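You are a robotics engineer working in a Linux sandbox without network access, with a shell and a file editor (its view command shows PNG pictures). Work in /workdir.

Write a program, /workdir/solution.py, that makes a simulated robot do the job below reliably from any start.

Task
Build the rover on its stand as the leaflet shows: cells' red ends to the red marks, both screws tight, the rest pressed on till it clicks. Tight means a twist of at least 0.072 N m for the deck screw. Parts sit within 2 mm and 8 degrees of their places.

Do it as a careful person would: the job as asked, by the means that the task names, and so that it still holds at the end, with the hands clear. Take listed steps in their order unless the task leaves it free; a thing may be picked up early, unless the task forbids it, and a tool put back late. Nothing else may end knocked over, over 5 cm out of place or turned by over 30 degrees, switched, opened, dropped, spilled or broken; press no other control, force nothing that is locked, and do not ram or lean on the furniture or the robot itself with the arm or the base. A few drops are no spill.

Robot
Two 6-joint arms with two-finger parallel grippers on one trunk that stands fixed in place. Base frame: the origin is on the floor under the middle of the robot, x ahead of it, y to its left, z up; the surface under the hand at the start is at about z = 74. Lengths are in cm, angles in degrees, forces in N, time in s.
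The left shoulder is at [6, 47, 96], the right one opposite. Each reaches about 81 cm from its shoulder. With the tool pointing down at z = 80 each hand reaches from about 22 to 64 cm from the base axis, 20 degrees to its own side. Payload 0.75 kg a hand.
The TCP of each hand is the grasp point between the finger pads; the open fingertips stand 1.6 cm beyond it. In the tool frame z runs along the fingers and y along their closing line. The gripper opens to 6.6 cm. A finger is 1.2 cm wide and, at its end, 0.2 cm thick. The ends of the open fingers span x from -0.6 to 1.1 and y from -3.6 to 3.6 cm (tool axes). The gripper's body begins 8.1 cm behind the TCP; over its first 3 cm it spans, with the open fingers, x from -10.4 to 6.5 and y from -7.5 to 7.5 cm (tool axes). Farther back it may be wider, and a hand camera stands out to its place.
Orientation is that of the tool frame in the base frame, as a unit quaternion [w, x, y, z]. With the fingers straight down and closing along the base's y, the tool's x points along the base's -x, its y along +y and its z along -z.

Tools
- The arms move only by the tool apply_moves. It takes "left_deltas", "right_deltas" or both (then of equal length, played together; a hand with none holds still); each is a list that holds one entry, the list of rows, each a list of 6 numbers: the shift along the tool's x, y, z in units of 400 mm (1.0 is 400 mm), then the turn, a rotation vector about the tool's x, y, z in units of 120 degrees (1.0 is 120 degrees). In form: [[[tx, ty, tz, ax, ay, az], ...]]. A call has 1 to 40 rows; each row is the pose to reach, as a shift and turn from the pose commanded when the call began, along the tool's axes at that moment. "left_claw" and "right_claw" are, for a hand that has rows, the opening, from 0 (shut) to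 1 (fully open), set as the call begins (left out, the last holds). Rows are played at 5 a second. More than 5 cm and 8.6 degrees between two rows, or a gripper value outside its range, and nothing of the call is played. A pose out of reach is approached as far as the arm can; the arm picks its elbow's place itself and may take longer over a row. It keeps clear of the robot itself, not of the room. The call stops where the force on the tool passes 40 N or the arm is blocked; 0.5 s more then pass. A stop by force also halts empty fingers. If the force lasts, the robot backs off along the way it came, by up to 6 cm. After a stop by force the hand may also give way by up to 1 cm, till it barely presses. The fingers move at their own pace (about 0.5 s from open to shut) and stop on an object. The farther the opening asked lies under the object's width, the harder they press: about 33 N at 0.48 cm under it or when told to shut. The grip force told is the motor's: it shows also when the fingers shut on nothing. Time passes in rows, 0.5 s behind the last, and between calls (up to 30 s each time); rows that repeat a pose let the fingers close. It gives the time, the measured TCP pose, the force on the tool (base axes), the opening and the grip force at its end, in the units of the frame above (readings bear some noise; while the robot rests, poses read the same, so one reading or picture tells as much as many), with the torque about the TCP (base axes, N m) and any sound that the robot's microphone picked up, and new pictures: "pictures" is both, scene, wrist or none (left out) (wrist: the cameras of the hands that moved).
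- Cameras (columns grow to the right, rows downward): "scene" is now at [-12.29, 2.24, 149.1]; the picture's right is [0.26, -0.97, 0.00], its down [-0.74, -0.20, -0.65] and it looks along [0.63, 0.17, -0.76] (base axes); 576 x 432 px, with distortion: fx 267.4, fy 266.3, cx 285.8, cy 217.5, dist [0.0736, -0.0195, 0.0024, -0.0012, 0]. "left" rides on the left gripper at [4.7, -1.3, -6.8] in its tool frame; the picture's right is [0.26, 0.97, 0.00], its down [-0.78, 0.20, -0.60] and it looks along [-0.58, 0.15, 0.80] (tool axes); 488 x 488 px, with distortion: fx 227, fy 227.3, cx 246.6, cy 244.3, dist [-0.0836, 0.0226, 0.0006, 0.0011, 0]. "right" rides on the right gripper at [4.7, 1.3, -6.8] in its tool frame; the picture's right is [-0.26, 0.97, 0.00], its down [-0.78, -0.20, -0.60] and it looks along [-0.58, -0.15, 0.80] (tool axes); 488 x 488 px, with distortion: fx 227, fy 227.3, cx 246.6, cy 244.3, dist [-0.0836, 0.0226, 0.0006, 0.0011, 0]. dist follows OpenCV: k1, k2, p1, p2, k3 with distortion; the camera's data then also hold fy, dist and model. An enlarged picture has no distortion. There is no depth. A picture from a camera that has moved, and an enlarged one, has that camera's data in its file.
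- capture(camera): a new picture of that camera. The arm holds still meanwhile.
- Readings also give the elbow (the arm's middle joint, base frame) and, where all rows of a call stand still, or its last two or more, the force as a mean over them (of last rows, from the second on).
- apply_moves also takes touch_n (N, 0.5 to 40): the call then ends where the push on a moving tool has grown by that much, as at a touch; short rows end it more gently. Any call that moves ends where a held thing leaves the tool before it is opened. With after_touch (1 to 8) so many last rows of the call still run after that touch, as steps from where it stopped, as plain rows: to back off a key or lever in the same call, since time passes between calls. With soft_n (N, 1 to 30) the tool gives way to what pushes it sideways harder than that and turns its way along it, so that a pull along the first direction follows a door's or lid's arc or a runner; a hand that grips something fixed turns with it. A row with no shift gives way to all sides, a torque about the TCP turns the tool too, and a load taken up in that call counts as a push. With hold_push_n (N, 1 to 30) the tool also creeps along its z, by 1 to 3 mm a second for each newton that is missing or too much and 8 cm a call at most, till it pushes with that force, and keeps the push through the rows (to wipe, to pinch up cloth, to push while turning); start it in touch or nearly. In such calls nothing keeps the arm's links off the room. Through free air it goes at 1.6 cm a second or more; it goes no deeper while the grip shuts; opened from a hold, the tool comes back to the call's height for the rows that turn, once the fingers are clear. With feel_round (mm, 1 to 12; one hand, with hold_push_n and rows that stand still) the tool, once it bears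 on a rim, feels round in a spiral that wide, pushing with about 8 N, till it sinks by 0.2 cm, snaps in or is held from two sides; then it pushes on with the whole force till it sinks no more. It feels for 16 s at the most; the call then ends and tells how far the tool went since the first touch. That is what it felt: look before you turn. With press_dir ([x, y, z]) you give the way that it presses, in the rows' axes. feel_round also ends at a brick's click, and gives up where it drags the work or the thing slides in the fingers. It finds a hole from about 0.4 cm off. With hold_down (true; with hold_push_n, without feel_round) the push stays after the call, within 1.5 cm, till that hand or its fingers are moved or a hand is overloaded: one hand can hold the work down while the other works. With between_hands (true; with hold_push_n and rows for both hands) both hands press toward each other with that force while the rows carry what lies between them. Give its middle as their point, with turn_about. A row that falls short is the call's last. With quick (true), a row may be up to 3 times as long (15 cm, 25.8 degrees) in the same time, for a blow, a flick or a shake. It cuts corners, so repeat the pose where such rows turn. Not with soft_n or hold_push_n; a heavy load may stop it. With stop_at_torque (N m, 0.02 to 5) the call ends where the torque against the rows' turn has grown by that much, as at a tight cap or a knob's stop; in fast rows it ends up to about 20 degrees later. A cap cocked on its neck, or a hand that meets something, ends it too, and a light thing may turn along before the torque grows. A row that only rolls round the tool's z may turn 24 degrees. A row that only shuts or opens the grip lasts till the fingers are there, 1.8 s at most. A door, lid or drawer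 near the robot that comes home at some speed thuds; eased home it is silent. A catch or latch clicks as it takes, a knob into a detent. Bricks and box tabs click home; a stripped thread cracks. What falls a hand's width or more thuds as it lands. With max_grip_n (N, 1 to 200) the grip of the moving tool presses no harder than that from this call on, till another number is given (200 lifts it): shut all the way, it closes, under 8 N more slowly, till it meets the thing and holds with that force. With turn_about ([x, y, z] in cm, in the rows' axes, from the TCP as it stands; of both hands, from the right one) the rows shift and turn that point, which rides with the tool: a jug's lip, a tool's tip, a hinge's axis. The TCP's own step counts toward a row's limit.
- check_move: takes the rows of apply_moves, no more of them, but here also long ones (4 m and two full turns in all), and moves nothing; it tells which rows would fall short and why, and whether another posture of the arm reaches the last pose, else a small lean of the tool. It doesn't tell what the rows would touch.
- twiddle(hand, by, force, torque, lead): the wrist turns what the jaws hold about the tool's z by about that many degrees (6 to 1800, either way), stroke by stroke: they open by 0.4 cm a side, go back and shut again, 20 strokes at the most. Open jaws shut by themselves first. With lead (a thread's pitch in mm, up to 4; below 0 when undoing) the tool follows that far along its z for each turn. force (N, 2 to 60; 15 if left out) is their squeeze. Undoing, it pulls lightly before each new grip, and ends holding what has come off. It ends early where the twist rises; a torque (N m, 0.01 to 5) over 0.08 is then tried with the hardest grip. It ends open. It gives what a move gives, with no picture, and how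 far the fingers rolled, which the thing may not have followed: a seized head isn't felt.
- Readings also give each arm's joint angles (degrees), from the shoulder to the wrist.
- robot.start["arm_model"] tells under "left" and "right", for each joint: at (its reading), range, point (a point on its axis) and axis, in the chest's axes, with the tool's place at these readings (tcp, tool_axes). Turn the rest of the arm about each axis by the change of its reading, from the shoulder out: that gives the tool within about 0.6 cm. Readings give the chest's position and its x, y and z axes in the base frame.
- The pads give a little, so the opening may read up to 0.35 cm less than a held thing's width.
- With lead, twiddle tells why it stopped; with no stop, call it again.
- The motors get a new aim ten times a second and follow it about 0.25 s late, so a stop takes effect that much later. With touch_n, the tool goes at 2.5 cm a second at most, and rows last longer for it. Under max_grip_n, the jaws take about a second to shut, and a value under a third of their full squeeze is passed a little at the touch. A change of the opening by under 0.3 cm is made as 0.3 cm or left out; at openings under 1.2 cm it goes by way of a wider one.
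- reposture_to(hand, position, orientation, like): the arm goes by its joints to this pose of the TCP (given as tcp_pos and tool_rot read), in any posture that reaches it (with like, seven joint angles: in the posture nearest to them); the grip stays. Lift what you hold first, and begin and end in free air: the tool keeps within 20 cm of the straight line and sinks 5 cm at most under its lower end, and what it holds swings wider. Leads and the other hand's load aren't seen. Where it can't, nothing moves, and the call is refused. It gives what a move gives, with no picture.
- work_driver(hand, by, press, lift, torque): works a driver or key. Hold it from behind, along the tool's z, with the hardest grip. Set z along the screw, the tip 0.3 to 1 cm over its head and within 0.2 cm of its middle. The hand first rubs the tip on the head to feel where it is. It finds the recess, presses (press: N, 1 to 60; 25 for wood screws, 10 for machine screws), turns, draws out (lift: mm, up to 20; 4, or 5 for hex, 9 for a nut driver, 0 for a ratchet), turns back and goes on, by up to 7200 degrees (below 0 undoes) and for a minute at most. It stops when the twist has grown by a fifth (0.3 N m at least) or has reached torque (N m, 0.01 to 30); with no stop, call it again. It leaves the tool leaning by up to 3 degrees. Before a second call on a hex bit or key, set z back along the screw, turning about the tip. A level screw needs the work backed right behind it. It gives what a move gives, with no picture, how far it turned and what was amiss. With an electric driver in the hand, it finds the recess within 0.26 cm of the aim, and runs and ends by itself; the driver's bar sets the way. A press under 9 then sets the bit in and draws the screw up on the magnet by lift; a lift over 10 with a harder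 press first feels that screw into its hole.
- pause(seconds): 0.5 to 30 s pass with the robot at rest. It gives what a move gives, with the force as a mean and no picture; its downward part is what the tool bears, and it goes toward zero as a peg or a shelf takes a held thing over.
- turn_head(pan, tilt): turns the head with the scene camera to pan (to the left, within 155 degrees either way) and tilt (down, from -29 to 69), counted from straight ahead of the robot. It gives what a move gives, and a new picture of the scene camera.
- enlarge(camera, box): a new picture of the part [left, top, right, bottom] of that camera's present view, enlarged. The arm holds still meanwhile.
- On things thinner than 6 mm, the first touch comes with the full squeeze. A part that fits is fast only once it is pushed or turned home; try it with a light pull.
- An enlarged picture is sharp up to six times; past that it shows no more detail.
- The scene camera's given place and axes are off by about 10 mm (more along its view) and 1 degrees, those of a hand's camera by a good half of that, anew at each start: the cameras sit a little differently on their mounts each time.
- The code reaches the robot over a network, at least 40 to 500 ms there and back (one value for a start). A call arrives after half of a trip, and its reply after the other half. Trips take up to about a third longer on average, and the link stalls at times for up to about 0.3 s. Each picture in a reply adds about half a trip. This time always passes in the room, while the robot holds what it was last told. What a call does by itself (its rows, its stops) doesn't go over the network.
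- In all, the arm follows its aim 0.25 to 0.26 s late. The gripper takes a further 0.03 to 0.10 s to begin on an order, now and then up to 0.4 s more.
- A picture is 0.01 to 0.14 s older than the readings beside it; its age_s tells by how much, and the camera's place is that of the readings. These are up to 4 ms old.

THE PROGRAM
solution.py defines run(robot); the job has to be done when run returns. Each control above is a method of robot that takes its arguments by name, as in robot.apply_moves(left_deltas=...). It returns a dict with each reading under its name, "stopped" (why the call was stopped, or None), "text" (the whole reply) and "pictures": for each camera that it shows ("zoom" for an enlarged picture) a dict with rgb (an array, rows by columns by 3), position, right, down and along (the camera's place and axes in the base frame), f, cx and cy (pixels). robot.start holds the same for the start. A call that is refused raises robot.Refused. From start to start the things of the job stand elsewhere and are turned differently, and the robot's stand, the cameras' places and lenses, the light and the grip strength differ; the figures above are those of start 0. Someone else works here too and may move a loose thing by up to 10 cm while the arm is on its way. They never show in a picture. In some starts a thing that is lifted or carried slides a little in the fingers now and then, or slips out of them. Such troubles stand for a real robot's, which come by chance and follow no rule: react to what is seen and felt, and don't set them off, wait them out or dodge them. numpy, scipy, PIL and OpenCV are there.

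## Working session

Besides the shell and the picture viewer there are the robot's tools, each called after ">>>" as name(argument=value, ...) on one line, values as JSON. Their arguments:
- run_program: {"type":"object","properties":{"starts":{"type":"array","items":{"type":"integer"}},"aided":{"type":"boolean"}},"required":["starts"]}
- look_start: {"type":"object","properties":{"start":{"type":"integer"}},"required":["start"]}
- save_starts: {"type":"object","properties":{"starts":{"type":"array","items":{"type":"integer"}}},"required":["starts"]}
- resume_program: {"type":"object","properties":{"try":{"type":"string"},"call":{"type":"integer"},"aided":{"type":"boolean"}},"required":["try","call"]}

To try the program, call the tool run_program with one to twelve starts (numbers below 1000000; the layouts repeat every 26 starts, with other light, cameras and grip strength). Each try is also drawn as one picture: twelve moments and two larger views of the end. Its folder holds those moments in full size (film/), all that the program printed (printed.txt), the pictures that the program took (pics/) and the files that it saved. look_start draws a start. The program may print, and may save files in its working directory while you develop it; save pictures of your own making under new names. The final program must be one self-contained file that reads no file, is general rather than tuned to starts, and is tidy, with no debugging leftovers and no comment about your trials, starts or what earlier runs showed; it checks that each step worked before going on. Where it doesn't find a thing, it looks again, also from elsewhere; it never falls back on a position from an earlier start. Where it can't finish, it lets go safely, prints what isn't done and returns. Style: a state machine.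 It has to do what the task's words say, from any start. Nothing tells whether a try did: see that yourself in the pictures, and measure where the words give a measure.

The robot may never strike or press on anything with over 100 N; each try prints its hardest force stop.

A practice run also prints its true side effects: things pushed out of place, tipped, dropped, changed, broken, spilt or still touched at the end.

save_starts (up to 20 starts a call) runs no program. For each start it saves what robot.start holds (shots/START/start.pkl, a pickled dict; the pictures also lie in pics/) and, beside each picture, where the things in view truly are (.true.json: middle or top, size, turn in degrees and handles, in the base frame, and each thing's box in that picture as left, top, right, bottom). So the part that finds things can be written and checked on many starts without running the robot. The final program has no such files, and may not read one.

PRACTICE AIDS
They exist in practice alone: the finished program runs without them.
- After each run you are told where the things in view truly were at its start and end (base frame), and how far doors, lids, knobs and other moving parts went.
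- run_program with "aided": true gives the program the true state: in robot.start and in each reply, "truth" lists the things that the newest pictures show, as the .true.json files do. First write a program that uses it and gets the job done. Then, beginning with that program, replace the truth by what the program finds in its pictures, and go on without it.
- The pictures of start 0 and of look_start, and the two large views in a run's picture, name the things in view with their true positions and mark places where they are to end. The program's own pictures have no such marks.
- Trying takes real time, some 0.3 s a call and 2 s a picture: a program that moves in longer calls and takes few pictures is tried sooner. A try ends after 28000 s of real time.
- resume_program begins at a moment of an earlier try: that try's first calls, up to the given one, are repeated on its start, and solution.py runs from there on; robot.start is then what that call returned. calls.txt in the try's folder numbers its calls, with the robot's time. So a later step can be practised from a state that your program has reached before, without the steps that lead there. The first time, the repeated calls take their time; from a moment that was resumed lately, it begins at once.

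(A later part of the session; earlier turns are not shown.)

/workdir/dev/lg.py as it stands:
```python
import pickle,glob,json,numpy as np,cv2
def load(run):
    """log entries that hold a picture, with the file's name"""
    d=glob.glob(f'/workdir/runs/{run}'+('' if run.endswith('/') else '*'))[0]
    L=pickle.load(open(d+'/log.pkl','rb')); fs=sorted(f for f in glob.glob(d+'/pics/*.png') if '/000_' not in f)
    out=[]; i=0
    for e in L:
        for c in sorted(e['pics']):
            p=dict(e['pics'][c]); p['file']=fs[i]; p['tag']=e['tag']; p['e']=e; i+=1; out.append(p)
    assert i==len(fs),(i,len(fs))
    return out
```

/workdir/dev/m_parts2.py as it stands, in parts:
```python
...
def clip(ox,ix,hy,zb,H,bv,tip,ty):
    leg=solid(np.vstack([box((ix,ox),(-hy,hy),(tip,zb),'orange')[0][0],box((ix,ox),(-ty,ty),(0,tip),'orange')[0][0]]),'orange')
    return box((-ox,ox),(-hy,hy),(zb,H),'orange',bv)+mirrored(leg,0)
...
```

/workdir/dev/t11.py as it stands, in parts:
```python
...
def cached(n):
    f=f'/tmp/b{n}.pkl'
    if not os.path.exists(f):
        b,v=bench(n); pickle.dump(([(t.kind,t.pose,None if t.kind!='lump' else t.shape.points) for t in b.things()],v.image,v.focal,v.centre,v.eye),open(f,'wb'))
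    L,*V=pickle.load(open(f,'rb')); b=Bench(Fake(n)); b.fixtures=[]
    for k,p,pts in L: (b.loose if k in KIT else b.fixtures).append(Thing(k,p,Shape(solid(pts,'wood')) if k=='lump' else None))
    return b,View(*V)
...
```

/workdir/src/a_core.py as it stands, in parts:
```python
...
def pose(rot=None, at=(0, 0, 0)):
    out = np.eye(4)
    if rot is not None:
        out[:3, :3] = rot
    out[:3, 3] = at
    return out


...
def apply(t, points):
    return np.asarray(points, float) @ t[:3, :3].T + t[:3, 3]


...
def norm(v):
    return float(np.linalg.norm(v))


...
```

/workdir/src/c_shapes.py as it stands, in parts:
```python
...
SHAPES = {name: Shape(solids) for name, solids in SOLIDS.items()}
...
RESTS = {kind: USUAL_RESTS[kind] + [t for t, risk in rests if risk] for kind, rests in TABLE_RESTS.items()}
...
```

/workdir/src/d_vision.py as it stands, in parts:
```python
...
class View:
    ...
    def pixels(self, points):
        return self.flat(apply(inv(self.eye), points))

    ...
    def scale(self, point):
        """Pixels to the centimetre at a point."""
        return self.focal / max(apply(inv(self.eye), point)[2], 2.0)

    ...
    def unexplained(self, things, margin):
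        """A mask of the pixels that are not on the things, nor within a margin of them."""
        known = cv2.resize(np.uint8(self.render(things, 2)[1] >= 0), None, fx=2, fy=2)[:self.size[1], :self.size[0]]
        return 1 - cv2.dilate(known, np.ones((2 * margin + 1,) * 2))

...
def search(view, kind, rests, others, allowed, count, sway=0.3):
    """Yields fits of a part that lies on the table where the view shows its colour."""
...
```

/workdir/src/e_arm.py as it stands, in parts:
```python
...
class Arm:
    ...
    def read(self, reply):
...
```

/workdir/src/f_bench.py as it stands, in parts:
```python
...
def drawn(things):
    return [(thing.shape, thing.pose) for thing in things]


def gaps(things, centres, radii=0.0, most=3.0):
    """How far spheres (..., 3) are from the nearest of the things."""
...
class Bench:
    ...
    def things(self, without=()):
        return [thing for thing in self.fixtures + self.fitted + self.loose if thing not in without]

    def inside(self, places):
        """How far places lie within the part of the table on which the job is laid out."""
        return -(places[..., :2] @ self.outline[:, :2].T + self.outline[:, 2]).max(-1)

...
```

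```bash
cd /workdir && cat src/g_plan.py
```

```text
# ---------------------------------------------------------------- planning how to handle a part

class Seat:
    """Where a part belongs on the rover, and how it gets there."""

    def __init__(self, kind, t, stroke, spots, way=-EZ):
        self.kind, self.pose, self.stroke, self.way = kind, t, stroke, way
        self.spots = np.array(spots, float)  # where to press, in the part's frame


def wheel_seat(side):
    return Seat("wheel", spin(0, 90 - 90 * side, 0) @ shift(5.55, 5.95, 1.125 * side), 1.1, [(1.88, 0, 0)], -side * EX)


SEATS = [Seat("motor", shift(3.6, 3.975, 1.125), 0.9, [(0, 0.2, 1.125)]),
         Seat("motor", shift(-3.6, 3.975, 1.125) @ spin(0, 180, 0), 0.9, [(0, 0.2, -1.125)]),
         *[Seat("clip", shift(x, 2.2, 0), 2.3, [(0, 0, 2.7)]) for x in (3.6, -3.6)],
         Seat("cell", shift(0, -1.0, 0.925) @ spin(0, 0, 180), 0.9, [(0, 0, 0.925)]),
         Seat("cell", shift(0, -4.1, 0.925), 0.9, [(0, 0, 0.925)]),
         Seat("bumper", shift(0, -6.4, 0), 0.95, [(4.2, 0, 1.25), (-4.2, 0, 1.25)]),
         Seat("deck", shift(0, 0, DECK_TOP), 0.85, [(0, 0.5, 0)]),
         *[Seat("screw", shift(x, y, DECK_TOP + 0.47), 0.85, [(0, 0, 0.41)]) for x, y in SCREW_HOLES],
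         Seat("controller", shift(0, 0.7, DECK_TOP), 0.65, [(0, 0, 1.17)]),
         Seat("shield", shift(0, 0.7, DECK_TOP + 1.04), 0.65, [(0, 0, 1.8)]),
         Seat("sonar", shift(0, -5.08, DECK_TOP), 0.75, [(0, 0.13, 3.12)]),
         Seat("antenna", shift(0, 4.74, DECK_TOP), 0.85, [(0, 0, 6.0)]),
         Seat("red dome", shift(2, -3.1, DECK_TOP), 0.75, [(0, 0, 2.0)]),
         Seat("green dome", shift(-2, -3.1, DECK_TOP), 0.75, [(0, 0, 2.0)]),
         wheel_seat(1), wheel_seat(-1)]

# For each kind: the middle of a grip, the line on which the fingers close, the width there, and how poor a grip it is.
DOME_GRIPS = [((0, 0, 1.1), EX, 1.3, 0), ((0, 0, 1.0), EZ, 2.0, 1.5)]
GRIPS = {
    "motor": [((0, y, z), EX, 1.87, abs(y - 0.1)) for y in (0.1, 0.8, -1.6) for z in (0.35, -0.35)]
    + [((0, 0.1, 0), EZ, 2.25, 0.5)],
    "clip": [((0, 0, 1.9), EX, 3.4, 0), ((0, 0, 2.45), EY, 1.2, 0.3)] + [((x, 0, 1.35), EZ, 2.7, 1.5) for x in (-1.5, 1.5)],
    "cell": [((x, 0, 0), EY, 1.85, 0.5 * abs(x)) for x in (0, -1, 1, -2.2, 2.2)],
    "bumper": [((x, -1.27, 0.9), EY, 0.625, 0.4 * abs(x)) for x in (0, -0.4, 0.4, -2.4, 2.4)]
    + [((x, -0.44, 0.7), EY, 2.28, 2.5) for x in (-4.2, 4.2)] + [((x, 0.1, 0.7), EX, 1.4, 3) for x in (-4.2, 4.2)],
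    "deck": [((0, y, -0.3), EX, 5.79, 0.5 * abs(y - 0.3)) for y in (0.3, -1.2, 1.8, -3.5, 4.1)],
    "screw": [((0, 0, 0.2), EX, 0.9, 0), ((0, 0, -0.43), EZ, 1.68, 2.5)],
    "controller": [((0, y, 0.65), EX, 3.8, 0.6 * abs(y)) for y in (0, -1.5, 1.5)] + [((0, 0, 0.65), EY, 5.6, 0.7)],
    "shield": [((0, 0, 0.75), EX, 3.4, 0), ((0, 0, 1.1), EY, 3.52, 0.3)],
    "sonar": [((0, 0, 0.6), EX, 2.78, 0), ((0, 0.13, 1.9), EX, 4.5, 0.4), ((0, 0.13, 1.56), EZ, 3.12, 1.5)],
    "red dome": DOME_GRIPS, "green dome": DOME_GRIPS,
    "antenna": [((0, 0, 1.1), EX, 1.57, 0), ((0, 0, 3.0), EX, 0.54, 1.2)],
    "wheel": [((0.93, 0, 0), EY, 5.2, 0), ((0.94, 0, 1.3), EX, 1.88, 1.0)]}
BITES = ((0, 0.25, 0), (0, 0.55, 0.2), (0, 0.02, 0.8), (0.25, 0.2, 0.5), (-0.25, 0.2, 0.5))  # sideways, deep, how poor
ROUND = {"cell": EX, "wheel": EX, "screw": EZ, "antenna": EZ, "red dome": EZ, "green dome": EZ}
PICK_SLACK, RELEASE_SLACK, APPROACH, RELAY_COST = 1.1, 0.5, 4.0, 5.0


def symmetries(kind):
    if kind in ROUND:
        return np.array([spin(*ROUND[kind] * angle) for angle in range(0, 360, 15)])
    return np.array([spin(0, 0, angle) for angle in ((0, 180) if kind in ("clip", "shield") else (0,))])


class Grasps:
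    """The ways to hold a kind of part, as poses of the fingertips in the part's frame."""

    def __init__(self, kind):
        found = []
        for middle, across, width, poor in GRIPS[kind]:
            base = pose(np.c_[np.roll(across, -1), across, np.roll(across, 1)], middle)
            for flip, angle, (side, deep, worse) in itertools.product((0, 180), range(0, 360, 10), BITES):
                found.append((base @ spin(0, angle, 0) @ spin(0, 0, flip) @ shift(side, 0, deep), width, poor + worse))
        poses, widths, costs = map(np.array, zip(*found))
        keep = gaps([Thing(kind, np.eye(4))], *hand_spheres(poses, widths + 0.1)).min(1) > -0.03
        self.poses, self.widths, self.costs = poses[keep], widths[keep], costs[keep]

    def around(self, t, kind):
        """The poses (symmetry, grasp) of the fingertips on a part at a pose."""
        return t @ symmetries(kind)[:, None] @ self.poses


grasps_of = functools.cache(Grasps)


def way_in(tips):
    """The way on which fingertips come down to their poses: half along the fingers, half from above."""
    return APPROACH * unit(tips[..., :3, 2] - EZ)


def backed(tips, way):
    out = tips.copy()
    out[..., :3, 3] -= way
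    return out


def shortfall(room, wanted, weight):
    return np.where(room < 0, np.inf, weight * ramp(1 - room / wanted) ** 2)


def hand_costs(arm, tips, openings, things, lead_in=None):
    """How awkward it is for an arm to work at poses (..., 4, 4) of its fingertips; infinite where it can't.

    The hand comes and goes on its usual way, and also on a lead-in if one is given."""
    shape, tips = tips.shape[:-2], tips.reshape(-1, 4, 4)
    openings, costs = np.broadcast_to(openings, shape).ravel(), np.full(len(tips), np.inf)
    lowest = tips[:, 2, 3] - 0.5 * abs(tips[:, 2, 0]) - (openings / 2 + 0.15) * abs(tips[:, 2, 1]) - TABLE_TOP
    body = (tips[:, 2, :3] @ HAND_SPHERES[:, :3].T - HAND_SPHERES[:, 3]).min(1) + tips[:, 2, 3] - TABLE_TOP
    live = np.nonzero((lowest > 0) & (body > 0))[0]
    ways = [way_in(tips[live])] + ([] if lead_in is None else [np.broadcast_to(lead_in, (len(live), 3))])
    joints = arm.solve(np.array([tips[live]] + [backed(tips[live], way) for way in ways]))
    found = (shortfall(joint_margin(joints).min(0), 12, 3) + shortfall(lowest[live], 0.2, 1.5)
             + shortfall(body[live], 2, 3) + 0.6 * (1 + tips[live, 2, 2]))
    if things:
        some = np.nonzero(found < np.inf)[0]
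        centres, radii = arm.spheres(joints[0, some], openings[live[some]])
        room = np.min([gaps(things, centres, radii)] + [gaps(things, centres - way[some, None] * share, radii)
                                                        for way in ways for share in (0.2, 0.5, 1)], axis=0)
        found[some] += (shortfall(room[:, radii == 0].min(1) + 0.03, 0.4, 5) + shortfall(room[:, radii > 0].min(1), 2, 4))
    costs[live] = found
    return costs.reshape(shape)


class Options:
    """For each arm and grasp, the cheapest of some variants of a pose of the fingertips.

    Obstacles are taken into account only for those that come into question."""

    def __init__(self, bench, tips, openings, penalties, things, lead_in=None):
        self.bench, self.tips, self.things, self.lead_in = bench, tips, things, lead_in
        self.openings = np.broadcast_to(np.minimum(openings, FULL_OPENING), tips.shape[:2])
        self.penalties = np.broadcast_to(penalties, tips.shape[:2])
        self.all = np.array([hand_costs(arm, tips, self.openings, (), lead_in) for arm in bench.arms]) + self.penalties
        self.costs, self.checked = self.all.min(1), np.zeros(self.all.shape, bool)

    def check(self, side, grasp, rest):
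        """Whether the best variant of a grasp was checked already; if not, the most promising options now are."""
        if self.checked[side, self.all[side, :, grasp].argmin(), grasp]:
            return True
        promise = np.where(self.checked[side], np.inf, self.all[side] + rest)
        promise[self.all[side, :, grasp].argmin(), grasp] = -1
        order = np.argsort(promise.ravel())[:60]
        some = np.unravel_index(order[promise.ravel()[order] < np.inf], promise.shape)
        self.all[side][some] = self.penalties[some] + hand_costs(self.bench.arms[side], self.tips[some],
                                                                 self.openings[some], self.things, self.lead_in)
        self.checked[side][some], self.costs = True, self.all.min(1)
        return False

    def chosen(self, side, grasp):
        variant = self.all[side, :, grasp].argmin()
        return self.tips[variant, grasp], self.openings[variant, grasp]


def pick_options(bench, part):
    """The grasps on a lying part, also askew: it then turns into line as the fingers close."""
    grasps = grasps_of(part.kind)
    straight = grasps.around(part.pose, part.kind)
    tips, askew = [], np.repeat([0, -12, 12, -24, 24], len(straight))[:, None]
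    for angle in askew[::len(straight), 0]:
        tips.append(straight.copy())
        tips[-1][..., :3, :3] = turn(0, 0, angle) @ straight[..., :3, :3]
    tips = np.concatenate(tips)
    penalties = grasps.costs + abs(askew) / 6 + 8 * tips[..., 2, 1] ** 2
    return Options(bench, tips, grasps.widths + PICK_SLACK + abs(askew) * (0.02 + 0.008 * grasps.widths), penalties,
                   bench.things(), -2.5 * EZ)


def seat_options(bench, seat, without=()):
    grasps, t = grasps_of(seat.kind), bench.rover @ seat.pose
    return Options(bench, grasps.around(t, seat.kind), grasps.widths + RELEASE_SLACK, 2 * grasps.costs,
                   bench.things(without), bench.rover[:3, :3] @ seat.way * (seat.stroke + 1.5))


def free_places(bench, part, count):
    """Places on the table that are well clear of everything else, spread out and near to the arms."""
    places = np.array(list(itertools.product(np.arange(24, 56.0), np.arange(-50, 51.0), [TABLE_TOP + 0.6])))
    places = places[bench.inside(places) > 0.5 * part.shape.radius - 2]
    room = gaps(bench.things([part]), places, most=7.0)
    chosen = []
    while len(chosen) < count and len(places):
        best = (room - 0.05 * places[:, 0] - 0.03 * abs(places[:, 1])).argmax()
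        chosen.append(places[best] - 0.6 * EZ)
        apart = np.linalg.norm(places - places[best], axis=1) > 8
        places, room = places[apart], room[apart]
    return chosen


class Plan:
    """The next move with a part: to its seat if one grasp will do for that, else to a place on the table."""

    def __init__(self, bench, part, seat, relays):
        self.part, self.cost = part, np.inf
        self.picks, self.stops = pick_options(bench, part), [seat_options(bench, seat, [part])]
        if relays:
            self.add_stops(bench)
        for _ in range(300):
            moves = self.cheapest()
            if not moves or all([options.check(side, grasp, rest) for options, side, grasp, rest in moves]):
                break
        else:
            return
        if moves:
            (_, side, grasp, rest), (stop, *_) = moves[:2]
            grasps = grasps_of(part.kind)
            self.arm, self.cost = bench.arms[side], self.picks.costs[side, grasp] + rest[grasp]
            self.grasp, self.width = grasps.poses[grasp], grasps.widths[grasp]
            tips, self.opening = self.picks.chosen(side, grasp)
            self.pick = inv(part.pose) @ tips
            self.goal, self.direct = stop.chosen(side, grasp)[0] @ inv(self.grasp), stop is self.stops[0]

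    def add_stops(self, bench):
        kind, grasps, others = self.part.kind, grasps_of(self.part.kind), bench.things([self.part])
        for place in free_places(bench, self.part, 9):
            for rest, risk in TABLE_RESTS[kind]:
                upright = kind in ROUND and abs((rest[:3, :3] @ ROUND[kind])[2]) > 0.9
                for t in yawed([rest], place, 360 if upright else 20):
                    room = gaps(others, apply(t, SHAPES[kind].hull)).min()
                    if room > 1:
                        tips = grasps.around(t, kind)
                        tips = tips if upright or kind not in ROUND else tips[::12]
                        self.stops.append(Options(bench, tips, grasps.widths + PICK_SLACK,
                                                  grasps.costs + risk + (3 - room) / 4, others, -2.5 * EZ))

    def cheapest(self):
        """The cheapest chain of pickings and settings down, each as options, arm, grasp and the cost of the rest."""
        costs = np.array([stop.costs for stop in self.stops])
        onward = [np.r_[0, np.full(len(costs) - 1, np.inf)]]
        for _ in range(2 if len(costs) > 1 else 0):
            carried = (costs + onward[-1][:, None, None]).min(0)
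            onward.append(np.r_[0, RELAY_COST + (costs[1:] + carried).min((1, 2))])
        moves, source = [], self.picks
        for later in onward[::-1]:
            options = costs + later[:, None, None]
            total = source.costs + options.min(0)
            if total.min() == np.inf:
                return None
            side, grasp = np.unravel_index(total.argmin(), total.shape)
            stop = self.stops[options[:, side, grasp].argmin()]
            moves += [(source, side, grasp, options.min(0)[side]), (stop, side, grasp, source.costs[side])]
            if stop is self.stops[0]:
                return moves
            source = stop


def best_plan(bench, parts, seat):
    """The best plan for any of some like parts."""
    best = min((Plan(bench, part, seat, False) for part in parts), key=lambda plan: plan.cost)
    if best.cost > RELAY_COST + 3:
        best = min([best] + [Plan(bench, part, seat, True) for part in parts], key=lambda plan: plan.cost)
    if best.cost == np.inf:
        raise Trouble(f"there is no way to bring the {seat.kind} to its place")
    return best
```

```bash
cd /workdir && cat src/h_job.py; cat dev/hook.py dev/mk.sh dev/n.sh dev/o.py
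```

```text
# ---------------------------------------------------------------- the job

MEDIUM = (1.2, 4.0)


class Job:
    """A state machine: each state is a method that does one step, checks it, and gives the next state."""

    def __init__(self, robot):
        self.robot, self.bench, self.todo = robot, Bench(robot), list(SEATS)
        self.plan, self.failures = None, 0

    def run(self):
        state = self.survey
        while state:
            try:
                state = state()
            except (Trouble, self.robot.Refused) as trouble:
                print(f"{state.__name__}: {trouble}")
                self.failures += 1
                state = self.recover if self.failures < 8 else None

    def survey(self):
        bench = self.bench
        for arm in bench.arms:
            bench.park(arm)
        self.robot.turn_head(pan=0, tilt=52)
        view = bench.overview()
        bench.find_station(view)
        bench.survey(view)
        return self.calibrate

    def calibrate(self):
        """Each arm learns its errors from views of its fingers and of the chassis, then checks the parts on its side."""
        bench = self.bench
        for arm in bench.arms:
            bench.clear_for(arm)
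            for opening in (FULL_OPENING, 3.5, 2.0):
                arm.set_opening(opening)
                bench.see_fingers(arm)
            arm.set_opening(FULL_OPENING)
            middle = bench.rover[:3, 3]
            bench.go_and_face(arm, middle, (14, 18))
            postures, visited = bench.viewpoints(arm, middle, (9, 13)), []
            for _ in range(10):
                if bench.see_rover(arm):
                    visited.append(arm.joints)
                if len(visited) == 6:
                    break
                apart = np.linalg.norm(postures[:, None] - np.array(visited + [arm.joints]), axis=2).min(1)
                best = (np.minimum(apart, 80) - 0.2 * np.linalg.norm(postures - arm.joints, axis=1)).argmax()
                bench.go(arm, postures[best])
                postures = np.delete(postures, best, 0)
            if len(visited) < 3:
                raise Trouble(f"the {arm.hand} hand's camera does not show the chassis")
            self.inspect_with(arm)
        return self.choose

    def inspect_with(self, arm):
        """Takes a close look at the parts on an arm's side that were seen only from afar."""
        bench = self.bench
        while True:
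            parts = [part for part in bench.loose if not part.inspected
                     and (part.centre[1] > 0) == (arm.hand == "left")]
            if not parts:
                return
            part = min(parts, key=lambda part: norm(part.centre - arm.tips()[:3, 3]))
            bench.clear_for(arm)
            bench.go_and_face(arm, part.centre, (10, 14, 18))
            for other in parts:
                x, y, z = apply(inv(arm.eye()), other.centre)
                if other is part or (np.hypot(x, y) < 0.7 * z and z < 24):
                    bench.see_part(arm, other, 2.5)
            if not part.inspected:
                bench.loose.remove(part)

    def choose(self):
        if not self.todo:
            return self.finish
        bench, seat = self.bench, self.todo[0]
        parts = [part for part in bench.loose if part.kind == seat.kind]
        if not parts:
            raise Trouble(f"the {seat.kind} is not in sight")
        self.plan = best_plan(bench, parts, seat)
        return self.pick

    def pick(self):
        bench, plan, arm, part = self.bench, self.plan, self.plan.arm, self.plan.part
        bench.clear_for(arm)
        tips = part.pose @ plan.pick
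        bench.go(arm, arm.solve(backed(tips, way_in(tips))), plan.opening)
        for share in (0.35, 0):
            before = part.pose
            if not bench.see_part(arm, part, 0.8):
                raise Trouble(f"the {part.kind} is not where it was")
            tips = part.pose @ plan.pick
            arm.slide(backed(tips, share * way_in(tips)), MEDIUM if share else SLOW)
        arm.settle(tips, (0.1, 1))
        expected = inv(arm.tips()) @ part.pose @ plan.pick @ inv(plan.grasp)
        arm.set_opening(0)
        if not -0.4 < arm.opening - plan.width < 0.15:
            raise Trouble(f"the grip on the {part.kind} is {arm.opening} wide, not {plan.width}")
        offset = (inv(arm.tips()) @ tips)[:3, 3] * [1, 0, 1]
        arm.carry(part, shift(*offset) @ inv(plan.grasp))
        bench.loose.remove(part)
        arm.slide(shift(0, 0, 2.5) @ arm.tips(), (0.8, 3))
        if not bench.see_load(arm):
            raise Trouble(f"the {part.kind} is not in the fingers")
        return self.insert if plan.direct else self.set_down

    def release(self, arm, slack):
        """Opens the fingers a little and draws the hand back."""
        arm.set_opening(arm.opening + slack + 0.1)
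        arm.carry(None)
        tips = arm.tips()
        arm.slide(backed(tips, way_in(tips)), MEDIUM)

    def set_down(self):
        bench, plan, arm, part = self.bench, self.plan, self.plan.arm, self.plan.part
        bench.go(arm, arm.solve(shift(0, 0, 2.5) @ plan.goal @ inv(arm.held())))
        bench.see_load(arm)
        arm.slide(shift(0, 0, -0.05) @ plan.goal @ inv(arm.held()), free=False)
        part.pose = laid(part.kind, arm.tips() @ arm.held())
        bench.loose.append(part)
        self.release(arm, PICK_SLACK)
        bench.see_part(arm, part, 1.5)
        return self.choose

    def insert(self):
        bench, plan, arm, part, seat = self.bench, self.plan, self.plan.arm, self.plan.part, self.todo[0]
        way, goal = bench.rover[:3, :3] @ seat.way, plan.goal
        near = apply(goal, part.shape.hull)

        def tips(short):
            return shift(*-way * short) @ goal @ inv(arm.held())

        bench.go(arm, arm.solve(tips(seat.stroke + 1.5)))
        arm.shaken(bench.rover[:3, 3])
        bench.see_load(arm)
        bench.see_rover(arm)
        arm.slide(tips(seat.stroke + 0.3))
        bench.see_rover(arm, np.vstack([near - 1.5, near + 1.5]))
        arm.settle(tips(seat.stroke + 0.25))
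        report(self, 'above', '')
        text = arm.slide(tips(0), (0.3, 2), free=False)
        report(self, 0, text)
        before = 0
        for force in (3,) if seat.kind in ('motor', 'screw') else (4, 8, 12, 17, 22, 28):
            text = arm.push(tips(0), way * before, way * force, apply(arm.held(), seat.spots.mean(0)))
            report(self, force, text)
            before = force
            if text:
                break
        arm.push(tips(0), way * before, way * 0, apply(arm.held(), seat.spots.mean(0)))
        self.release(arm, RELEASE_SLACK)
        report(self, 'after', '')
        bench.add_to_rover(Thing(part.kind, bench.rover @ seat.pose))
        self.todo.pop(0)
        return self.choose

    def recover(self):
        for arm in self.bench.arms:
            if not arm.parked:
                self.release(arm, 1)
                self.bench.park(arm)
        self.todo.pop(0)
        self.bench.add_to_rover(Thing('cell', self.bench.rover @ SEATS[4].pose))
        return self.choose

    def finish(self):
        for arm in self.bench.arms:
            self.bench.park(arm)


def run(robot):
    Job(robot).run()
# ---- development only
import pickle,time,os,traceback,re
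np.set_printoptions(suppress=True,precision=2,linewidth=200)
os.makedirs('o',exist_ok=True); NOTE=open('notes.txt','w'); T0=time.time(); NPIC=[0]; NOW=[0.]; CALLS=[0]
def note(*a): print(*a,file=NOTE,flush=True)
def show(v,g=.8): return np.ascontiguousarray((np.clip(v.image/1.15,0,1)**g*255).astype(np.uint8)[...,::-1])
def keep(v): return dict(image=v.image.astype(np.float16),focal=v.focal,centre=v.centre,eye=v.eye.copy())
def name_of(shape): return next((k for k,s in SHAPES.items() if s is shape),'fingers' if len(shape.planes)==2 else 'built')
_locate=locate; QUIET=[True]
def locate(view,shape,guesses,reach,spread,others=(),tries=3,sampled=False):
    t0=time.time(); f=_locate(view,shape,guesses,reach,spread,others,tries,sampled)
    if view.size.max()<1000 and not QUIET[0]:
        NPIC[0]+=1; n=NPIC[0]; im=show(view); t=f.pose if f else guesses[0]
        view.cover(others); s=Sketch(view,shape,t,500)
        for u in s.at: cv2.circle(im,tuple(np.round(u*8).astype(int)),5,(255,0,255),-1,cv2.LINE_AA,3)
        txt=f'{n} {name_of(shape)} {f.score if f else -1:.2f}'; cv2.putText(im,txt,(3,20),0,.7,(255,0,0),2); cv2.imwrite(f'o/{n:04d}.jpg',im)
        note('   #'+txt,f'sh{f.share if f else 0:.2f}',step_to(guesses[0],t,shape.centre),f'n{len(guesses)} r{reach:.1f} {time.time()-t0:.1f}s')
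        pickle.dump(dict(jpg=cv2.imencode('.jpg',(np.clip(view.image/1.5,0,1)*255).astype(np.uint8),[1,97])[1],focal=view.focal,centre=view.centre,eye=view.eye,shape=name_of(shape),
            guesses=np.array(guesses),reach=reach,spread=spread,pose=t,others=[(name_of(s),p) for s,p in others],opening=[a.opening for a in JOB[0].bench.arms],done=len(JOB[0].bench.fitted),rover=JOB[0].bench.rover),open(f'o/{n:04d}.pkl','wb'))
    return f
_read=Arm.read; LAST={}
def read(self,reply): NOW[0]=reply['time_s']; LAST.clear(); LAST.update(reply); _read(self,reply)
Arm.read=read
JOB=[None]
def traced(name):
    f=getattr(Job,name)
    @functools.wraps(f)
    def g(self,*a):
        JOB[0]=self; QUIET[0]=name=='survey'; p=self.plan
        note(f'{name} t{NOW[0]:.0f} w{time.time()-T0:.0f}',self.todo[0].kind if self.todo else '',*([p.arm.hand,f'cost {p.cost:.1f} direct {p.direct} tilt {angle_between((p.part.pose@p.pick)[:3,2],-EZ):.0f}>{angle_between((p.goal@p.grasp)[:3,2],-EZ):.0f} w{p.width} at',p.part.centre] if name=='pick' else []))
        try: return f(self,*a)
        except Exception as e:
            note('  !!',repr(e))
            if not isinstance(e,Trouble): traceback.print_exc()
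            raise
    setattr(Job,name,g)
for _n in 'survey calibrate choose pick set_down insert recover finish'.split(): traced(_n)
def report(job,force,text):
    b,p=job.bench,job.plan; a=p.arm; R=b.rover; goal=p.goal; sh=p.part.shape; F=np.array(LAST[a.hand+'_wrist_force']); extra={k:v for k,v in LAST.items() if not re.match('left|right|chest|head|text|time_s|stopped|pictures',k)}
    loc=lambda t,g:np.r_[R[:3,:3].T@step_to(g,t,sh.centre)[:3],R[:3,:3].T@step_to(g,t,sh.centre)[3:]]
    near=apply(goal,sh.hull); v=a.camera.look(a.eye(),near,3); t=a.tips()@a.held() if a.load else goal
    f1=locate(v,sh,[t],.8,(.3,.3,.3,4,4,4),a.fingers()+drawn(b.things()))
    f2=locate(v,b.built,[R],.8,(.3,.3,.3,1,1,1),a.fingers()+[(sh,f1.pose if f1 else t)])
    m=loc(t,goal); s=loc(R@inv(f2.pose)@f1.pose,goal) if f1 and f2 else np.full(6,9)
    note(f' R {force}: m',(m[:3]*100).round().astype(int),f'{norm(m[3:]):.1f}','s',(s[:3]*100).round().astype(int),s[3:].round().astype(int),f'#{NPIC[0]-1}','F',F.round().astype(int),text)

_play=Arm.play; TQ=open('torque.txt','w')
def play(self,aims,opening=None,**o):
    t=_play(self,aims,opening,**o); h=self.hand
    print(HANDS.index(h),*np.r_[inverse(h,self.aim),self.joints,LAST[h+'_wrist_force'],LAST[h+'_torque']].round(3),file=TQ,flush=True); return t
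Arm.play=play
#!/bin/bash
# mk.sh [dev files...] -> solution.py
cd /workdir; cat src/*.py $(for f in "$@"; do echo dev/$f.py; done) > solution.py; python3 -c "import ast;ast.parse(open('solution.py').read())" && wc -l solution.py
#!/bin/bash
# n.sh RUN [from-pattern] : notes without the picture lines
f=$(ls -d /workdir/runs/$1*|head -1)/notes.txt; sed -E 's/ +/ /g; s/\[ /[/g; s/ \]/]/g; s/([0-9])\. /\1 /g; s/\b0\./\./g' $f | if [ -z "$2" ]; then grep -v '^ #'; else sed -n "/$2/,\$p"; fi
# o.py RUN size cols n1 n2 a-b ... : sheet of overlay pictures
import sys,glob,cv2,numpy as np
d=sorted(glob.glob(f'/workdir/runs/{sys.argv[1]}*'))[0]; size,cols=int(sys.argv[2]),int(sys.argv[3]); ns=[]
for a in sys.argv[4:]:
    p=[int(x) for x in a.split('-')]; ns+=list(range(p[0],p[-1]+1))
ims=[cv2.imread(f'{d}/o/{n:04d}.jpg') for n in ns]; ims=[cv2.resize(i,(size,size),interpolation=cv2.INTER_AREA) for i in ims if i is not None]
ims+=[ims[0]*0]*(-len(ims)%cols); cv2.imwrite('/workdir/v/a.png',np.vstack([np.hstack(ims[k:k+cols]) for k in range(0,len(ims),cols)]))
```

```bash
cd /workdir; cat dev/t11.py dev/t6.py dev/e8.py dev/t10.py dev/rf.py; ls runs shots
```

```text
__name__='m'; exec(open('/workdir/dev/rf.py').read()); exec(open('/workdir/dev/t6.py').read())
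def cached(n):
    f=f'/tmp/b{n}.pkl'
    if not os.path.exists(f):
        b,v=bench(n); pickle.dump(([(t.kind,t.pose,None if t.kind!='lump' else t.shape.points) for t in b.things()],v.image,v.focal,v.centre,v.eye),open(f,'wb'))
    L,*V=pickle.load(open(f,'rb')); b=Bench(Fake(n)); b.fixtures=[]
    for k,p,pts in L: (b.loose if k in KIT else b.fixtures).append(Thing(k,p,Shape(solid(pts,'wood')) if k=='lump' else None))
    return b,View(*V)
import os
ims=[]; sh=SHAPES['screw']
def add(v,f,c):
    sc=v.scale(c); u=v.pixels(c); p=v.patch(u-1.7*sc,u+1.7*sc,min(1,60/sc)); k=190/p.size[0]; a=cv2.resize(show(p),None,fx=k,fy=k,interpolation=cv2.INTER_CUBIC)
    if f: draw(a,p,sh,f.pose,k); cv2.putText(a,f'{f.score:.2f}',(2,14),0,.5,(255,0,0))
    ims.append([a[:190,:190],cv2.resize(show(p.painted(p.scale(c))),(190,190))])
for r,n in (('013',30),('013',37),('015_start2',37),('015_start2',15),('015_start1',15),('015_start1',37)):
    v,_,o,d=case(r,n); f=locate(v,sh,list(d['guesses']),d['reach'],d['spread'],o,5); add(v,f,apply(f.pose if f else d['pose'],sh.centre))
for n in range(13):
    b,v=cached(n); T=json.load(open(glob.glob(f'/workdir/shots/{n}/pics/*scene*.true.json')[0]))['things']
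    off=np.median([min([x.centre-t['centre'] for x in b.loose],key=norm) for t in T],0); S=[x for x in b.loose if x.kind=='screw']; b.loose=[x for x in b.loose if x not in S]
    F=sorted(search(v,'screw',RESTS['screw'],drawn(b.things()),b.allowed,16),key=lambda f:-f.score); tr=[t['centre']+off for t in T if 'screw' in t['name']]
    print(n,len(tr),len(S),[(round(f.score,2),int(any(norm(f.pose[:2,3]-t[:2])<1.7 for t in tr))) for f in F[:4]])
    if n in(1,2,4): [add(v,f,f.pose[:3,3]) for f in F[:3 if n<4 else 4]]
sheet([i[k] for r in (0,8) for k in range(2) for i in ims[r:r+8]],8)
exec(open('/workdir/dev/s.py').read())
class Fake:
    def __init__(s,n): s.start=pickle.load(open(f'/workdir/shots/{n}/start.pkl','rb'))
def bench(n):
    d=glob.glob(f'/workdir/runs/0[01][09]_start{n}/mosaic.pkl')[0]; m=pickle.load(open(d,'rb')); v=View(m['image'].astype(np.float32),m['focal'],m['centre'],m['eye'])
    b=Bench(Fake(n)); b.find_station(v); b.survey(v); return b,v
if __name__=='__main__':
  ims=[]
  for n in sys.argv[1:]:
    t0=time.time(); b,v=bench(n); T=json.load(open(glob.glob(f'/workdir/shots/{n}/pics/*scene*.true.json')[0]))['things']
    E=[]; lost=[]
    for t in T:
        k=t['name'].split()[-1].replace('sensor','sonar'); c=[x for x in b.loose if k in x.kind]
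        d=min([x.centre-t['centre'] for x in c],key=norm,default=np.full(3,9.)); E.append(d)
    E=np.array(E); m=np.median(E,0); lost=[t['name'] for t,e in zip(T,E) if norm(e-m)>1.6]
    print(n,round(time.time()-t0),'off',m,'lost',lost,'missing',{k:b.missing(k) for k in KIT if b.missing(k)},'leaf',log6(inv(b.rover)@b.fixtures[4].pose)[[0,1,5]],'rover',b.rover[:2,3],[round(float(v.hsv[tuple(v.pixels(apply(b.rover,p)).astype(int)[::-1])][0])) for p in((-4.9,-1.5,0),(4.9,-4.6,0))] )
    im=show(v)
    for t in b.things()[3:]: draw(im,v,t.shape,t.pose)
    g=np.dstack(np.meshgrid(np.arange(0,2040,8),np.arange(0,1000,8))).reshape(-1,2); 
    for u in g[abs(b.inside(v.ground(g,74)))<.3]: cv2.circle(im,tuple(map(int,u)),2,(0,200,0),-1)
    ims.append(cv2.resize(im[:900],None,fx=.48,fy=.48,interpolation=cv2.INTER_AREA))
  sheet(ims[:6],2)
def run(robot):
    b=Bench(robot); a=b.arms[1]; out={}
    for x in b.arms: b.park(x)
    def repo(j):
        aim=forward('right',j); x,y,z,w=Rotation.from_matrix(aim[:3,:3]).as_quat().tolist()
        a.read(robot.reposture_to(hand='right',position=aim[:3,3].tolist(),orientation=[w,x,y,z],like=np.insert(j,2,0).tolist())); a.aim=aim
    T=shift(47,-8,100)@spin(0,0,30)@spin(0,150,0)
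    q=a.solve(T); a.follow([sweep('right',a.joints,q)]); base=inverse('right',a.aim); amp=np.array([.3,1.3,.6,.4,.4,.4])
    rec=[]
    for d in [amp*2]+[amp*2+.06*k for k in range(1,15)]: repo(base+d); rec.append(base+d-a.joints)
    print('repo lag',(np.array(rec).T*100).round().astype(int))
    for name in ('repo','1row','6rows','6rows+4hold','20rows'):
        rec=[]; t0=NOW[0]
        for k in range(9):
            lo=base-amp*4; 
            if name=='repo': repo(lo); repo(base)
            else:
                a.play(forward('right',np.array([lo]*2))); n={'1row':1,'20rows':20}.get(name,6)
                a.play(forward('right',np.vstack([np.linspace(lo,base,n+1)[1:]]+[base]*(4 if 'hold' in name else 0))))
            rec.append(base-a.joints)
        print(name,np.mean(rec,0),np.std(rec,0),round((NOW[0]-t0)/9,1)); print('   J5',np.array(rec)[:,4],'J6',np.array(rec)[:,5])
import sys; args=sys.argv[1:]; __name__='m'
exec(open('/workdir/dev/t6.py').read())
for n in args:
    b,v=bench(n); out=[]
    for a in b.arms: a.parked=True
    for seat in SEATS:
        t0=time.time(); parts=[p for p in b.loose if p.kind==seat.kind]; txt=seat.kind[:4]
        if not parts: out.append(txt+' none'); b.fitted.append(Thing(seat.kind,b.rover@seat.pose)); continue
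        for k in range(4):
            try: p=best_plan(b,parts,seat)
            except Trouble:
                o=Plan(b,parts[0],seat,False); txt+=f' FAIL pick {o.picks.costs.min(1)} seat {o.stops[0].costs.min(1)} at {parts[0].centre}'; p=o; break
            tilt=lambda t:round(angle_between(t[:3,2],-EZ))
            txt+=f' {p.arm.hand[0]}{p.cost:.1f}({tilt(p.part.pose@p.pick)}>{tilt(p.goal@p.grasp)})'; parts=[p.part]
            if p.direct: break
            p.part.pose=p.goal
        b.loose.remove(p.part); b.fitted.append(Thing(seat.kind,b.rover@seat.pose)); out.append(txt+(f' {time.time()-t0:.0f}s' if time.time()-t0>2 else ''))
    print(n,b.rover[:2,3],'; '.join(out),flush=True)
# re-fit saved pictures offline
exec(open('/workdir/dev/s.py').read())
def case(run,n):
    d=pickle.load(open(sorted(glob.glob(f'/workdir/runs/{run}*'))[0]+f'/o/{n:04d}.pkl','rb'))
    v=View(cv2.imdecode(d['jpg'],1).astype(np.float32)/255*1.5,d['focal'],d['centre'],d['eye'])
    built=lambda:Shape(SOLIDS['chassis']+[p for s in SEATS[:d['done']-1] for p in moved(s.pose,SOLIDS[s.kind])])
    others=[];k=0
    for nm,p in d['others']:
        if nm=='fingers':
            op=d['opening'][int(inv(d['eye']@np.eye(4))[1,3]*0+((inv(p)@d['eye'])[1,3]>0))]; others.append((Shape(finger_solids(op)[k%2]),p)); k+=1
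        elif nm in SHAPES: others.append((SHAPES[nm],p))
    return v,(SHAPES[d['shape']] if d['shape'] in SHAPES else built()),others,d
if __name__=='__main__':
  for n in sys.argv[2:]:
    v,sh,others,d=case(sys.argv[1],int(n)); t0=time.time(); f=locate(v,sh,list(d['guesses']),d['reach'],d['spread'],others,5)
    print(n,d['shape'],round(f.score,2) if f else None,step_to(d['guesses'][0],f.pose,sh.centre) if f else '',round(time.time()-t0,2))
runs:
002_start1
003_start0
004_start0
005_start0
006_start0
007_start0
008_start1
008_start10
008_start11
008_start12
008_start2
008_start3
008_start4
008_start5
008_start6
008_start7
008_start8
008_start9
009_start1
010_start0
010_start10
010_start11
010_start12
010_start2
010_start3
010_start4
010_start5
010_start6
010_start7
010_start8
010_start9
011_start10
012_start10
013_start1
014_start1
015_start1
015_start2
016_start1
017_start1

shots:
0
1
10
11
12
2
3
4
5
6
7
8
9
```

View /workdir/start0/pics/000_scene.png

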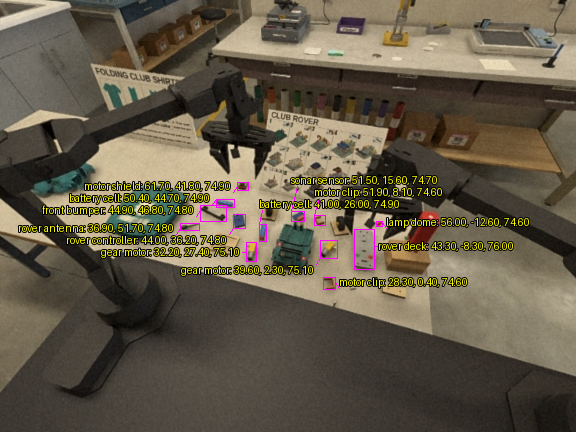

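```bash
cd /workdir && cat dev/s.py && cat > dev/t12.py <<'EOF'
__name__='m'; import os
exec(open('/workdir/dev/rf.py').read()); exec(open('/workdir/dev/t6.py').read())
src=open('/workdir/dev/t11.py').read(); exec(src[src.index('def cached'):src.index('import os')])
sh=SHAPES['screw']
for n in range(13):
    b,v=cached(n); T=json.load(open(glob.glob(f'/workdir/shots/{n}/pics/*scene*.true.json')[0]))['things']
    off=np.median([min([x.centre-t['centre'] for x in b.loose],key=norm) for t in T],0); S=[x for x in b.loose if x.kind=='screw']; b.loose=[x for x in b.loose if x not in S]
    free=cv2.distanceTransform(v.unexplained(drawn(b.things()),0),cv2.DIST_L2,3); t0=time.time()
    F=sorted(search(v,'screw',RESTS['screw'],drawn(b.things()),b.allowed,16),key=lambda f:-f.score); tr=[t['centre']+off for t in T if 'screw' in t['name']]
    out=[]
    for f in F[:6]:
        p=apply(f.pose,sh.hull); u=v.pixels(p).astype(int); c=apply(f.pose,sh.centre)
        out.append(f"{f.score:.2f}{'T' if any(norm(f.pose[:2,3]-t[:2])<1.7 for t in tr) else 's' if any(norm(c-x.centre)<1 for x in S) else ' '} i{free[np.clip(u[:,1],0,999),np.clip(u[:,0],0,2039)].min()/v.scale(c):.1f} g{gaps(b.things(),p).min():.1f} o{b.inside(c):.0f}")
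    print(n,len(tr),round(time.time()-t0),' | '.join(out))
EOF
python3 dev/t12.py
```

```text
import sys,glob,time,json,pickle; sys.path.insert(0,'/workdir/dev')
from lg import load
for _f in sorted(glob.glob('/workdir/src/*.py')): exec(compile(open(_f).read(),_f,'exec'))
np.set_printoptions(suppress=True,precision=2,linewidth=200)
def camT(p): return pose(np.c_[p['right'],p['down'],p['along']],p['position'])
def rpose(r,h):
    q=r[h+'_tool_rot']; return pose(Rotation.from_quat([q[1],q[2],q[3],q[0]]).as_matrix(),r[h+'_tcp_pos'])
def rgb(p): return cv2.imread(p['file'])[...,::-1]
def show(v,g=.8): return np.ascontiguousarray((np.clip(v.image/1.15,0,1)**g*255).astype(np.uint8)[...,::-1])
def draw(im,v,shape,t,k=1,col=(255,0,255),others=()):
    v.cover(others); s=Sketch(v,shape,t,600)
    for u in (s.at+.5)*k-.5: cv2.circle(im,tuple(np.round(u*8).astype(int)),4,col,-1,cv2.LINE_AA,3)
    return im
def crop(v,shape,t,size=300,others=(),text='',pad=12):
    c=v.pixels(apply(t,shape.points)); p=v.patch(c.min(0)-pad,c.max(0)+pad,1.); k=size/max(p.size)
    im=draw(cv2.resize(show(p),None,fx=k,fy=k,interpolation=cv2.INTER_CUBIC),p,shape,t,k,others=others)
    cv2.putText(im,text,(2,12),0,.45,(255,0,0),1); return im
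def sheet(ims,cols,name='a'):
    h=max(i.shape[0] for i in ims); w=max(i.shape[1] for i in ims); rows=(len(ims)+cols-1)//cols; M=np.zeros((rows*h,cols*w,3),np.uint8)
    for k,i in enumerate(ims): y,x=(k//cols)*h,(k%cols)*w; M[y:y+i.shape[0],x:x+i.shape[1]]=i
    cv2.imwrite(f'/workdir/v/{name}.png',M)
exec(open('/workdir/dev/bundle.py').read())
def mosaic(run,k=1.):
    L=[p for p in load(run) if p['tag']=='tile']; p=L[0]; f=1200*k; W,H=int(2400*k),int(900*k); c=np.array([W/2,H*.55]); out=np.zeros((H,W,3),np.float32)
    eye=camT(p); u,v=np.meshgrid(np.arange(W)-c[0],np.arange(H)-c[1])
    for p in L:
        m=(np.dstack([u,v])/f*p['f']+[p['cx']-.5,p['cy']-.5]).astype(np.float32)
        im=rgb(p); ok=((m>1)&(m<np.array(im.shape[1::-1])-2)).all(2)
        out[ok]=cv2.remap(im,m,None,cv2.INTER_CUBIC)[ok]
    V=View(out,f,c,eye); lo,hi=V.pixels([[62,30,74],[32,-15,74]]).astype(int); mid=out[lo[1]:hi[1],lo[0]:hi[0]]
    tint=table_tint(mid); b=balanced(mid,tint); V.image=out/np.float32(mid.mean((0,1))/b.mean((0,1)))
    V.image[out.sum(2)==0]=.9
    return V
def plot(series,title='',size=(330,260)):
    "series: list of (x,y) drawn as dots"
    im=np.full((size[1],size[0],3),255,np.uint8); X=np.concatenate([np.ravel(s[0]) for s in series]); Y=np.concatenate([np.ravel(s[1]) for s in series]); ok=np.isfinite(X+Y)
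    lo=np.array([X[ok].min(),Y[ok].min()]); hi=np.array([X[ok].max(),Y[ok].max()])+1e-9; f=lambda x,y:(int(10+(x-lo[0])/(hi[0]-lo[0])*(size[0]-20)),int(size[1]-20-(y-lo[1])/(hi[1]-lo[1])*(size[1]-40)))
    cv2.line(im,f(lo[0],0),f(hi[0],0),(200,200,200)); cv2.line(im,f(0,lo[1]),f(0,hi[1]),(200,200,200))
    for k,s in enumerate(series):
        for x,y in zip(np.ravel(s[0]),np.ravel(s[1])):
            if np.isfinite(x+y): cv2.circle(im,f(x,y),2,[(200,0,0),(0,0,220),(0,150,0),(0,140,200),(160,0,160),(120,120,0),(0,0,0),(120,120,120)][k%8],-1)
    cv2.putText(im,f'{title} y {lo[1]:.2f}..{hi[1]:.2f}',(3,13),0,.45,(0,0,0)); cv2.putText(im,f'x {lo[0]:.2f}..{hi[0]:.2f}',(3,size[1]-4),0,.45,(0,0,0)); cv2.rectangle(im,(0,0),(size[0]-1,size[1]-1),(0,0,0)); return imTraceback (most recent call last):
  File "/workdir/dev/t12.py", line 13, in <module>
    out.append(f"{f.score:.2f}{'T' if any(norm(f.pose[:2,3]-t[:2])<1.7 for t in tr) else 's' if any(norm(c-x.centre)<1 for x in S) else ' '} i{free[np.clip(u[:,1],0,999),np.clip(u[:,0],0,2039)].min()/v.scale(c):.1f} g{gaps(b.things(),p).min():.1f} o{b.inside(c):.0f}")
                                                                                                                                                                                                                                                          ~~~~~~~~^^^
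  File "/workdir/src/f_bench.py", line 71, in inside
    return -(places[..., :2] @ self.outline[:, :2].T + self.outline[:, 2]).max(-1)
                               ~~~~~~~~~~~~^^^^^^^
TypeError: 'NoneType' object is not subscriptable
```

```bash
cd /workdir && sed -i 's/    free=cv2.dist/    b.outline=ConvexHull(np.vstack([t.points[:,:2] for t in b.things()[3:]])).equations; free=cv2.dist/' dev/t12.py && python3 dev/t12.py
```

```text
0 2 1 0.92  i0.0 g-0.1 o11 | 0.88  i0.0 g-0.6 o18 | 0.80  i0.0 g-0.5 o14 | 0.78  i0.0 g-0.5 o16 | 0.78  i0.0 g-0.5 o16 | 0.70s i18.2 g3.0 o-22
1 2 1 0.88  i0.0 g0.3 o1 | 0.88T i0.0 g1.4 o25 | 0.86  i0.0 g-0.6 o14 | 0.84T i0.7 g0.9 o5 | 0.80  i0.0 g-0.5 o14 | 0.79  i0.0 g0.3 o0
2 1 1 0.90  i0.0 g-0.6 o8 | 0.88  i0.0 g-0.2 o3 | 0.88  i0.0 g-0.6 o8 | 0.87s i4.2 g3.0 o19 | 0.85  i0.0 g-0.5 o10 | 0.81T i4.8 g3.0 o-6
3 2 1 0.80s i0.0 g0.3 o15 | 0.79T i5.3 g3.0 o-3 | 0.76  i0.0 g-0.1 o15 | 0.74  i0.0 g-0.5 o4 | 0.72T i3.1 g3.0 o-2 | 0.58  i0.0 g0.3 o6
4 2 1 0.86  i0.0 g-0.5 o2 | 0.80  i0.0 g-0.6 o2 | 0.79T i2.5 g3.0 o9 | 0.78  i0.0 g-0.6 o1 | 0.77  i0.0 g-0.7 o4 | 0.74T i3.3 g3.0 o-5
5 2 1 0.88  i0.0 g-0.7 o22 | 0.83T i2.1 g2.9 o20 | 0.81  i0.0 g-0.6 o22 | 0.79  i0.0 g-0.6 o22 | 0.75  i0.0 g-0.7 o22 | 0.74  i0.0 g-0.6 o22
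6 2 1 0.87  i0.0 g-0.5 o6 | 0.85T i2.6 g3.0 o-4 | 0.82T i3.3 g3.0 o0 | 0.81  i0.0 g-0.3 o23 | 0.79  i0.0 g-0.4 o18 | 0.66  i0.0 g-0.1 o25
7 2 1 0.79T i1.0 g2.2 o14 | 0.61T i1.6 g2.4 o9 | 0.33  i1.4 g3.0 o-6 | 0.19  i1.5 g3.0 o-4 | 0.19  i1.5 g3.0 o-4 | 0.16  i1.3 g3.0 o-4
8 2 1 0.87T i6.5 g3.0 o-7 | 0.79T i2.4 g3.0 o19 | 0.72  i0.0 g0.0 o16 | 0.60  i0.0 g-0.1 o16 | 0.38  i0.0 g0.0 o15 | 0.30  i0.0 g0.3 o16
9 1 1 0.90  i0.0 g-0.6 o10 | 0.85  i0.0 g-0.6 o22 | 0.81s i0.0 g3.0 o-4 | 0.78s i3.8 g3.0 o0 | 0.77  i0.0 g-0.4 o16 | 0.76  i0.0 g-0.4 o23
10 1 1 0.81s i4.2 g3.0 o-0 | 0.78  i0.0 g-0.4 o23 | 0.76T i2.3 g3.0 o12 | 0.28  i3.4 g3.0 o-4 | 0.21  i3.6 g3.0 o-12 | 0.02  i4.0 g3.0 o-14
11 1 1 0.81T i1.2 g1.9 o-2 | 0.79s i3.4 g3.0 o18 | 0.76  i0.0 g-0.7 o1 | 0.74  i0.0 g-0.6 o2 | 0.71  i0.0 g-0.0 o5 | 0.70  i0.0 g-0.4 o25
12 2 1 0.79  i0.0 g-0.1 o13 | 0.78T i1.3 g2.8 o11 | 0.78T i3.9 g3.0 o20 | 0.73  i0.0 g-0.0 o15 | 0.36  i0.0 g-0.0 o16 | 0.32  i0.0 g-0.1 o16
```

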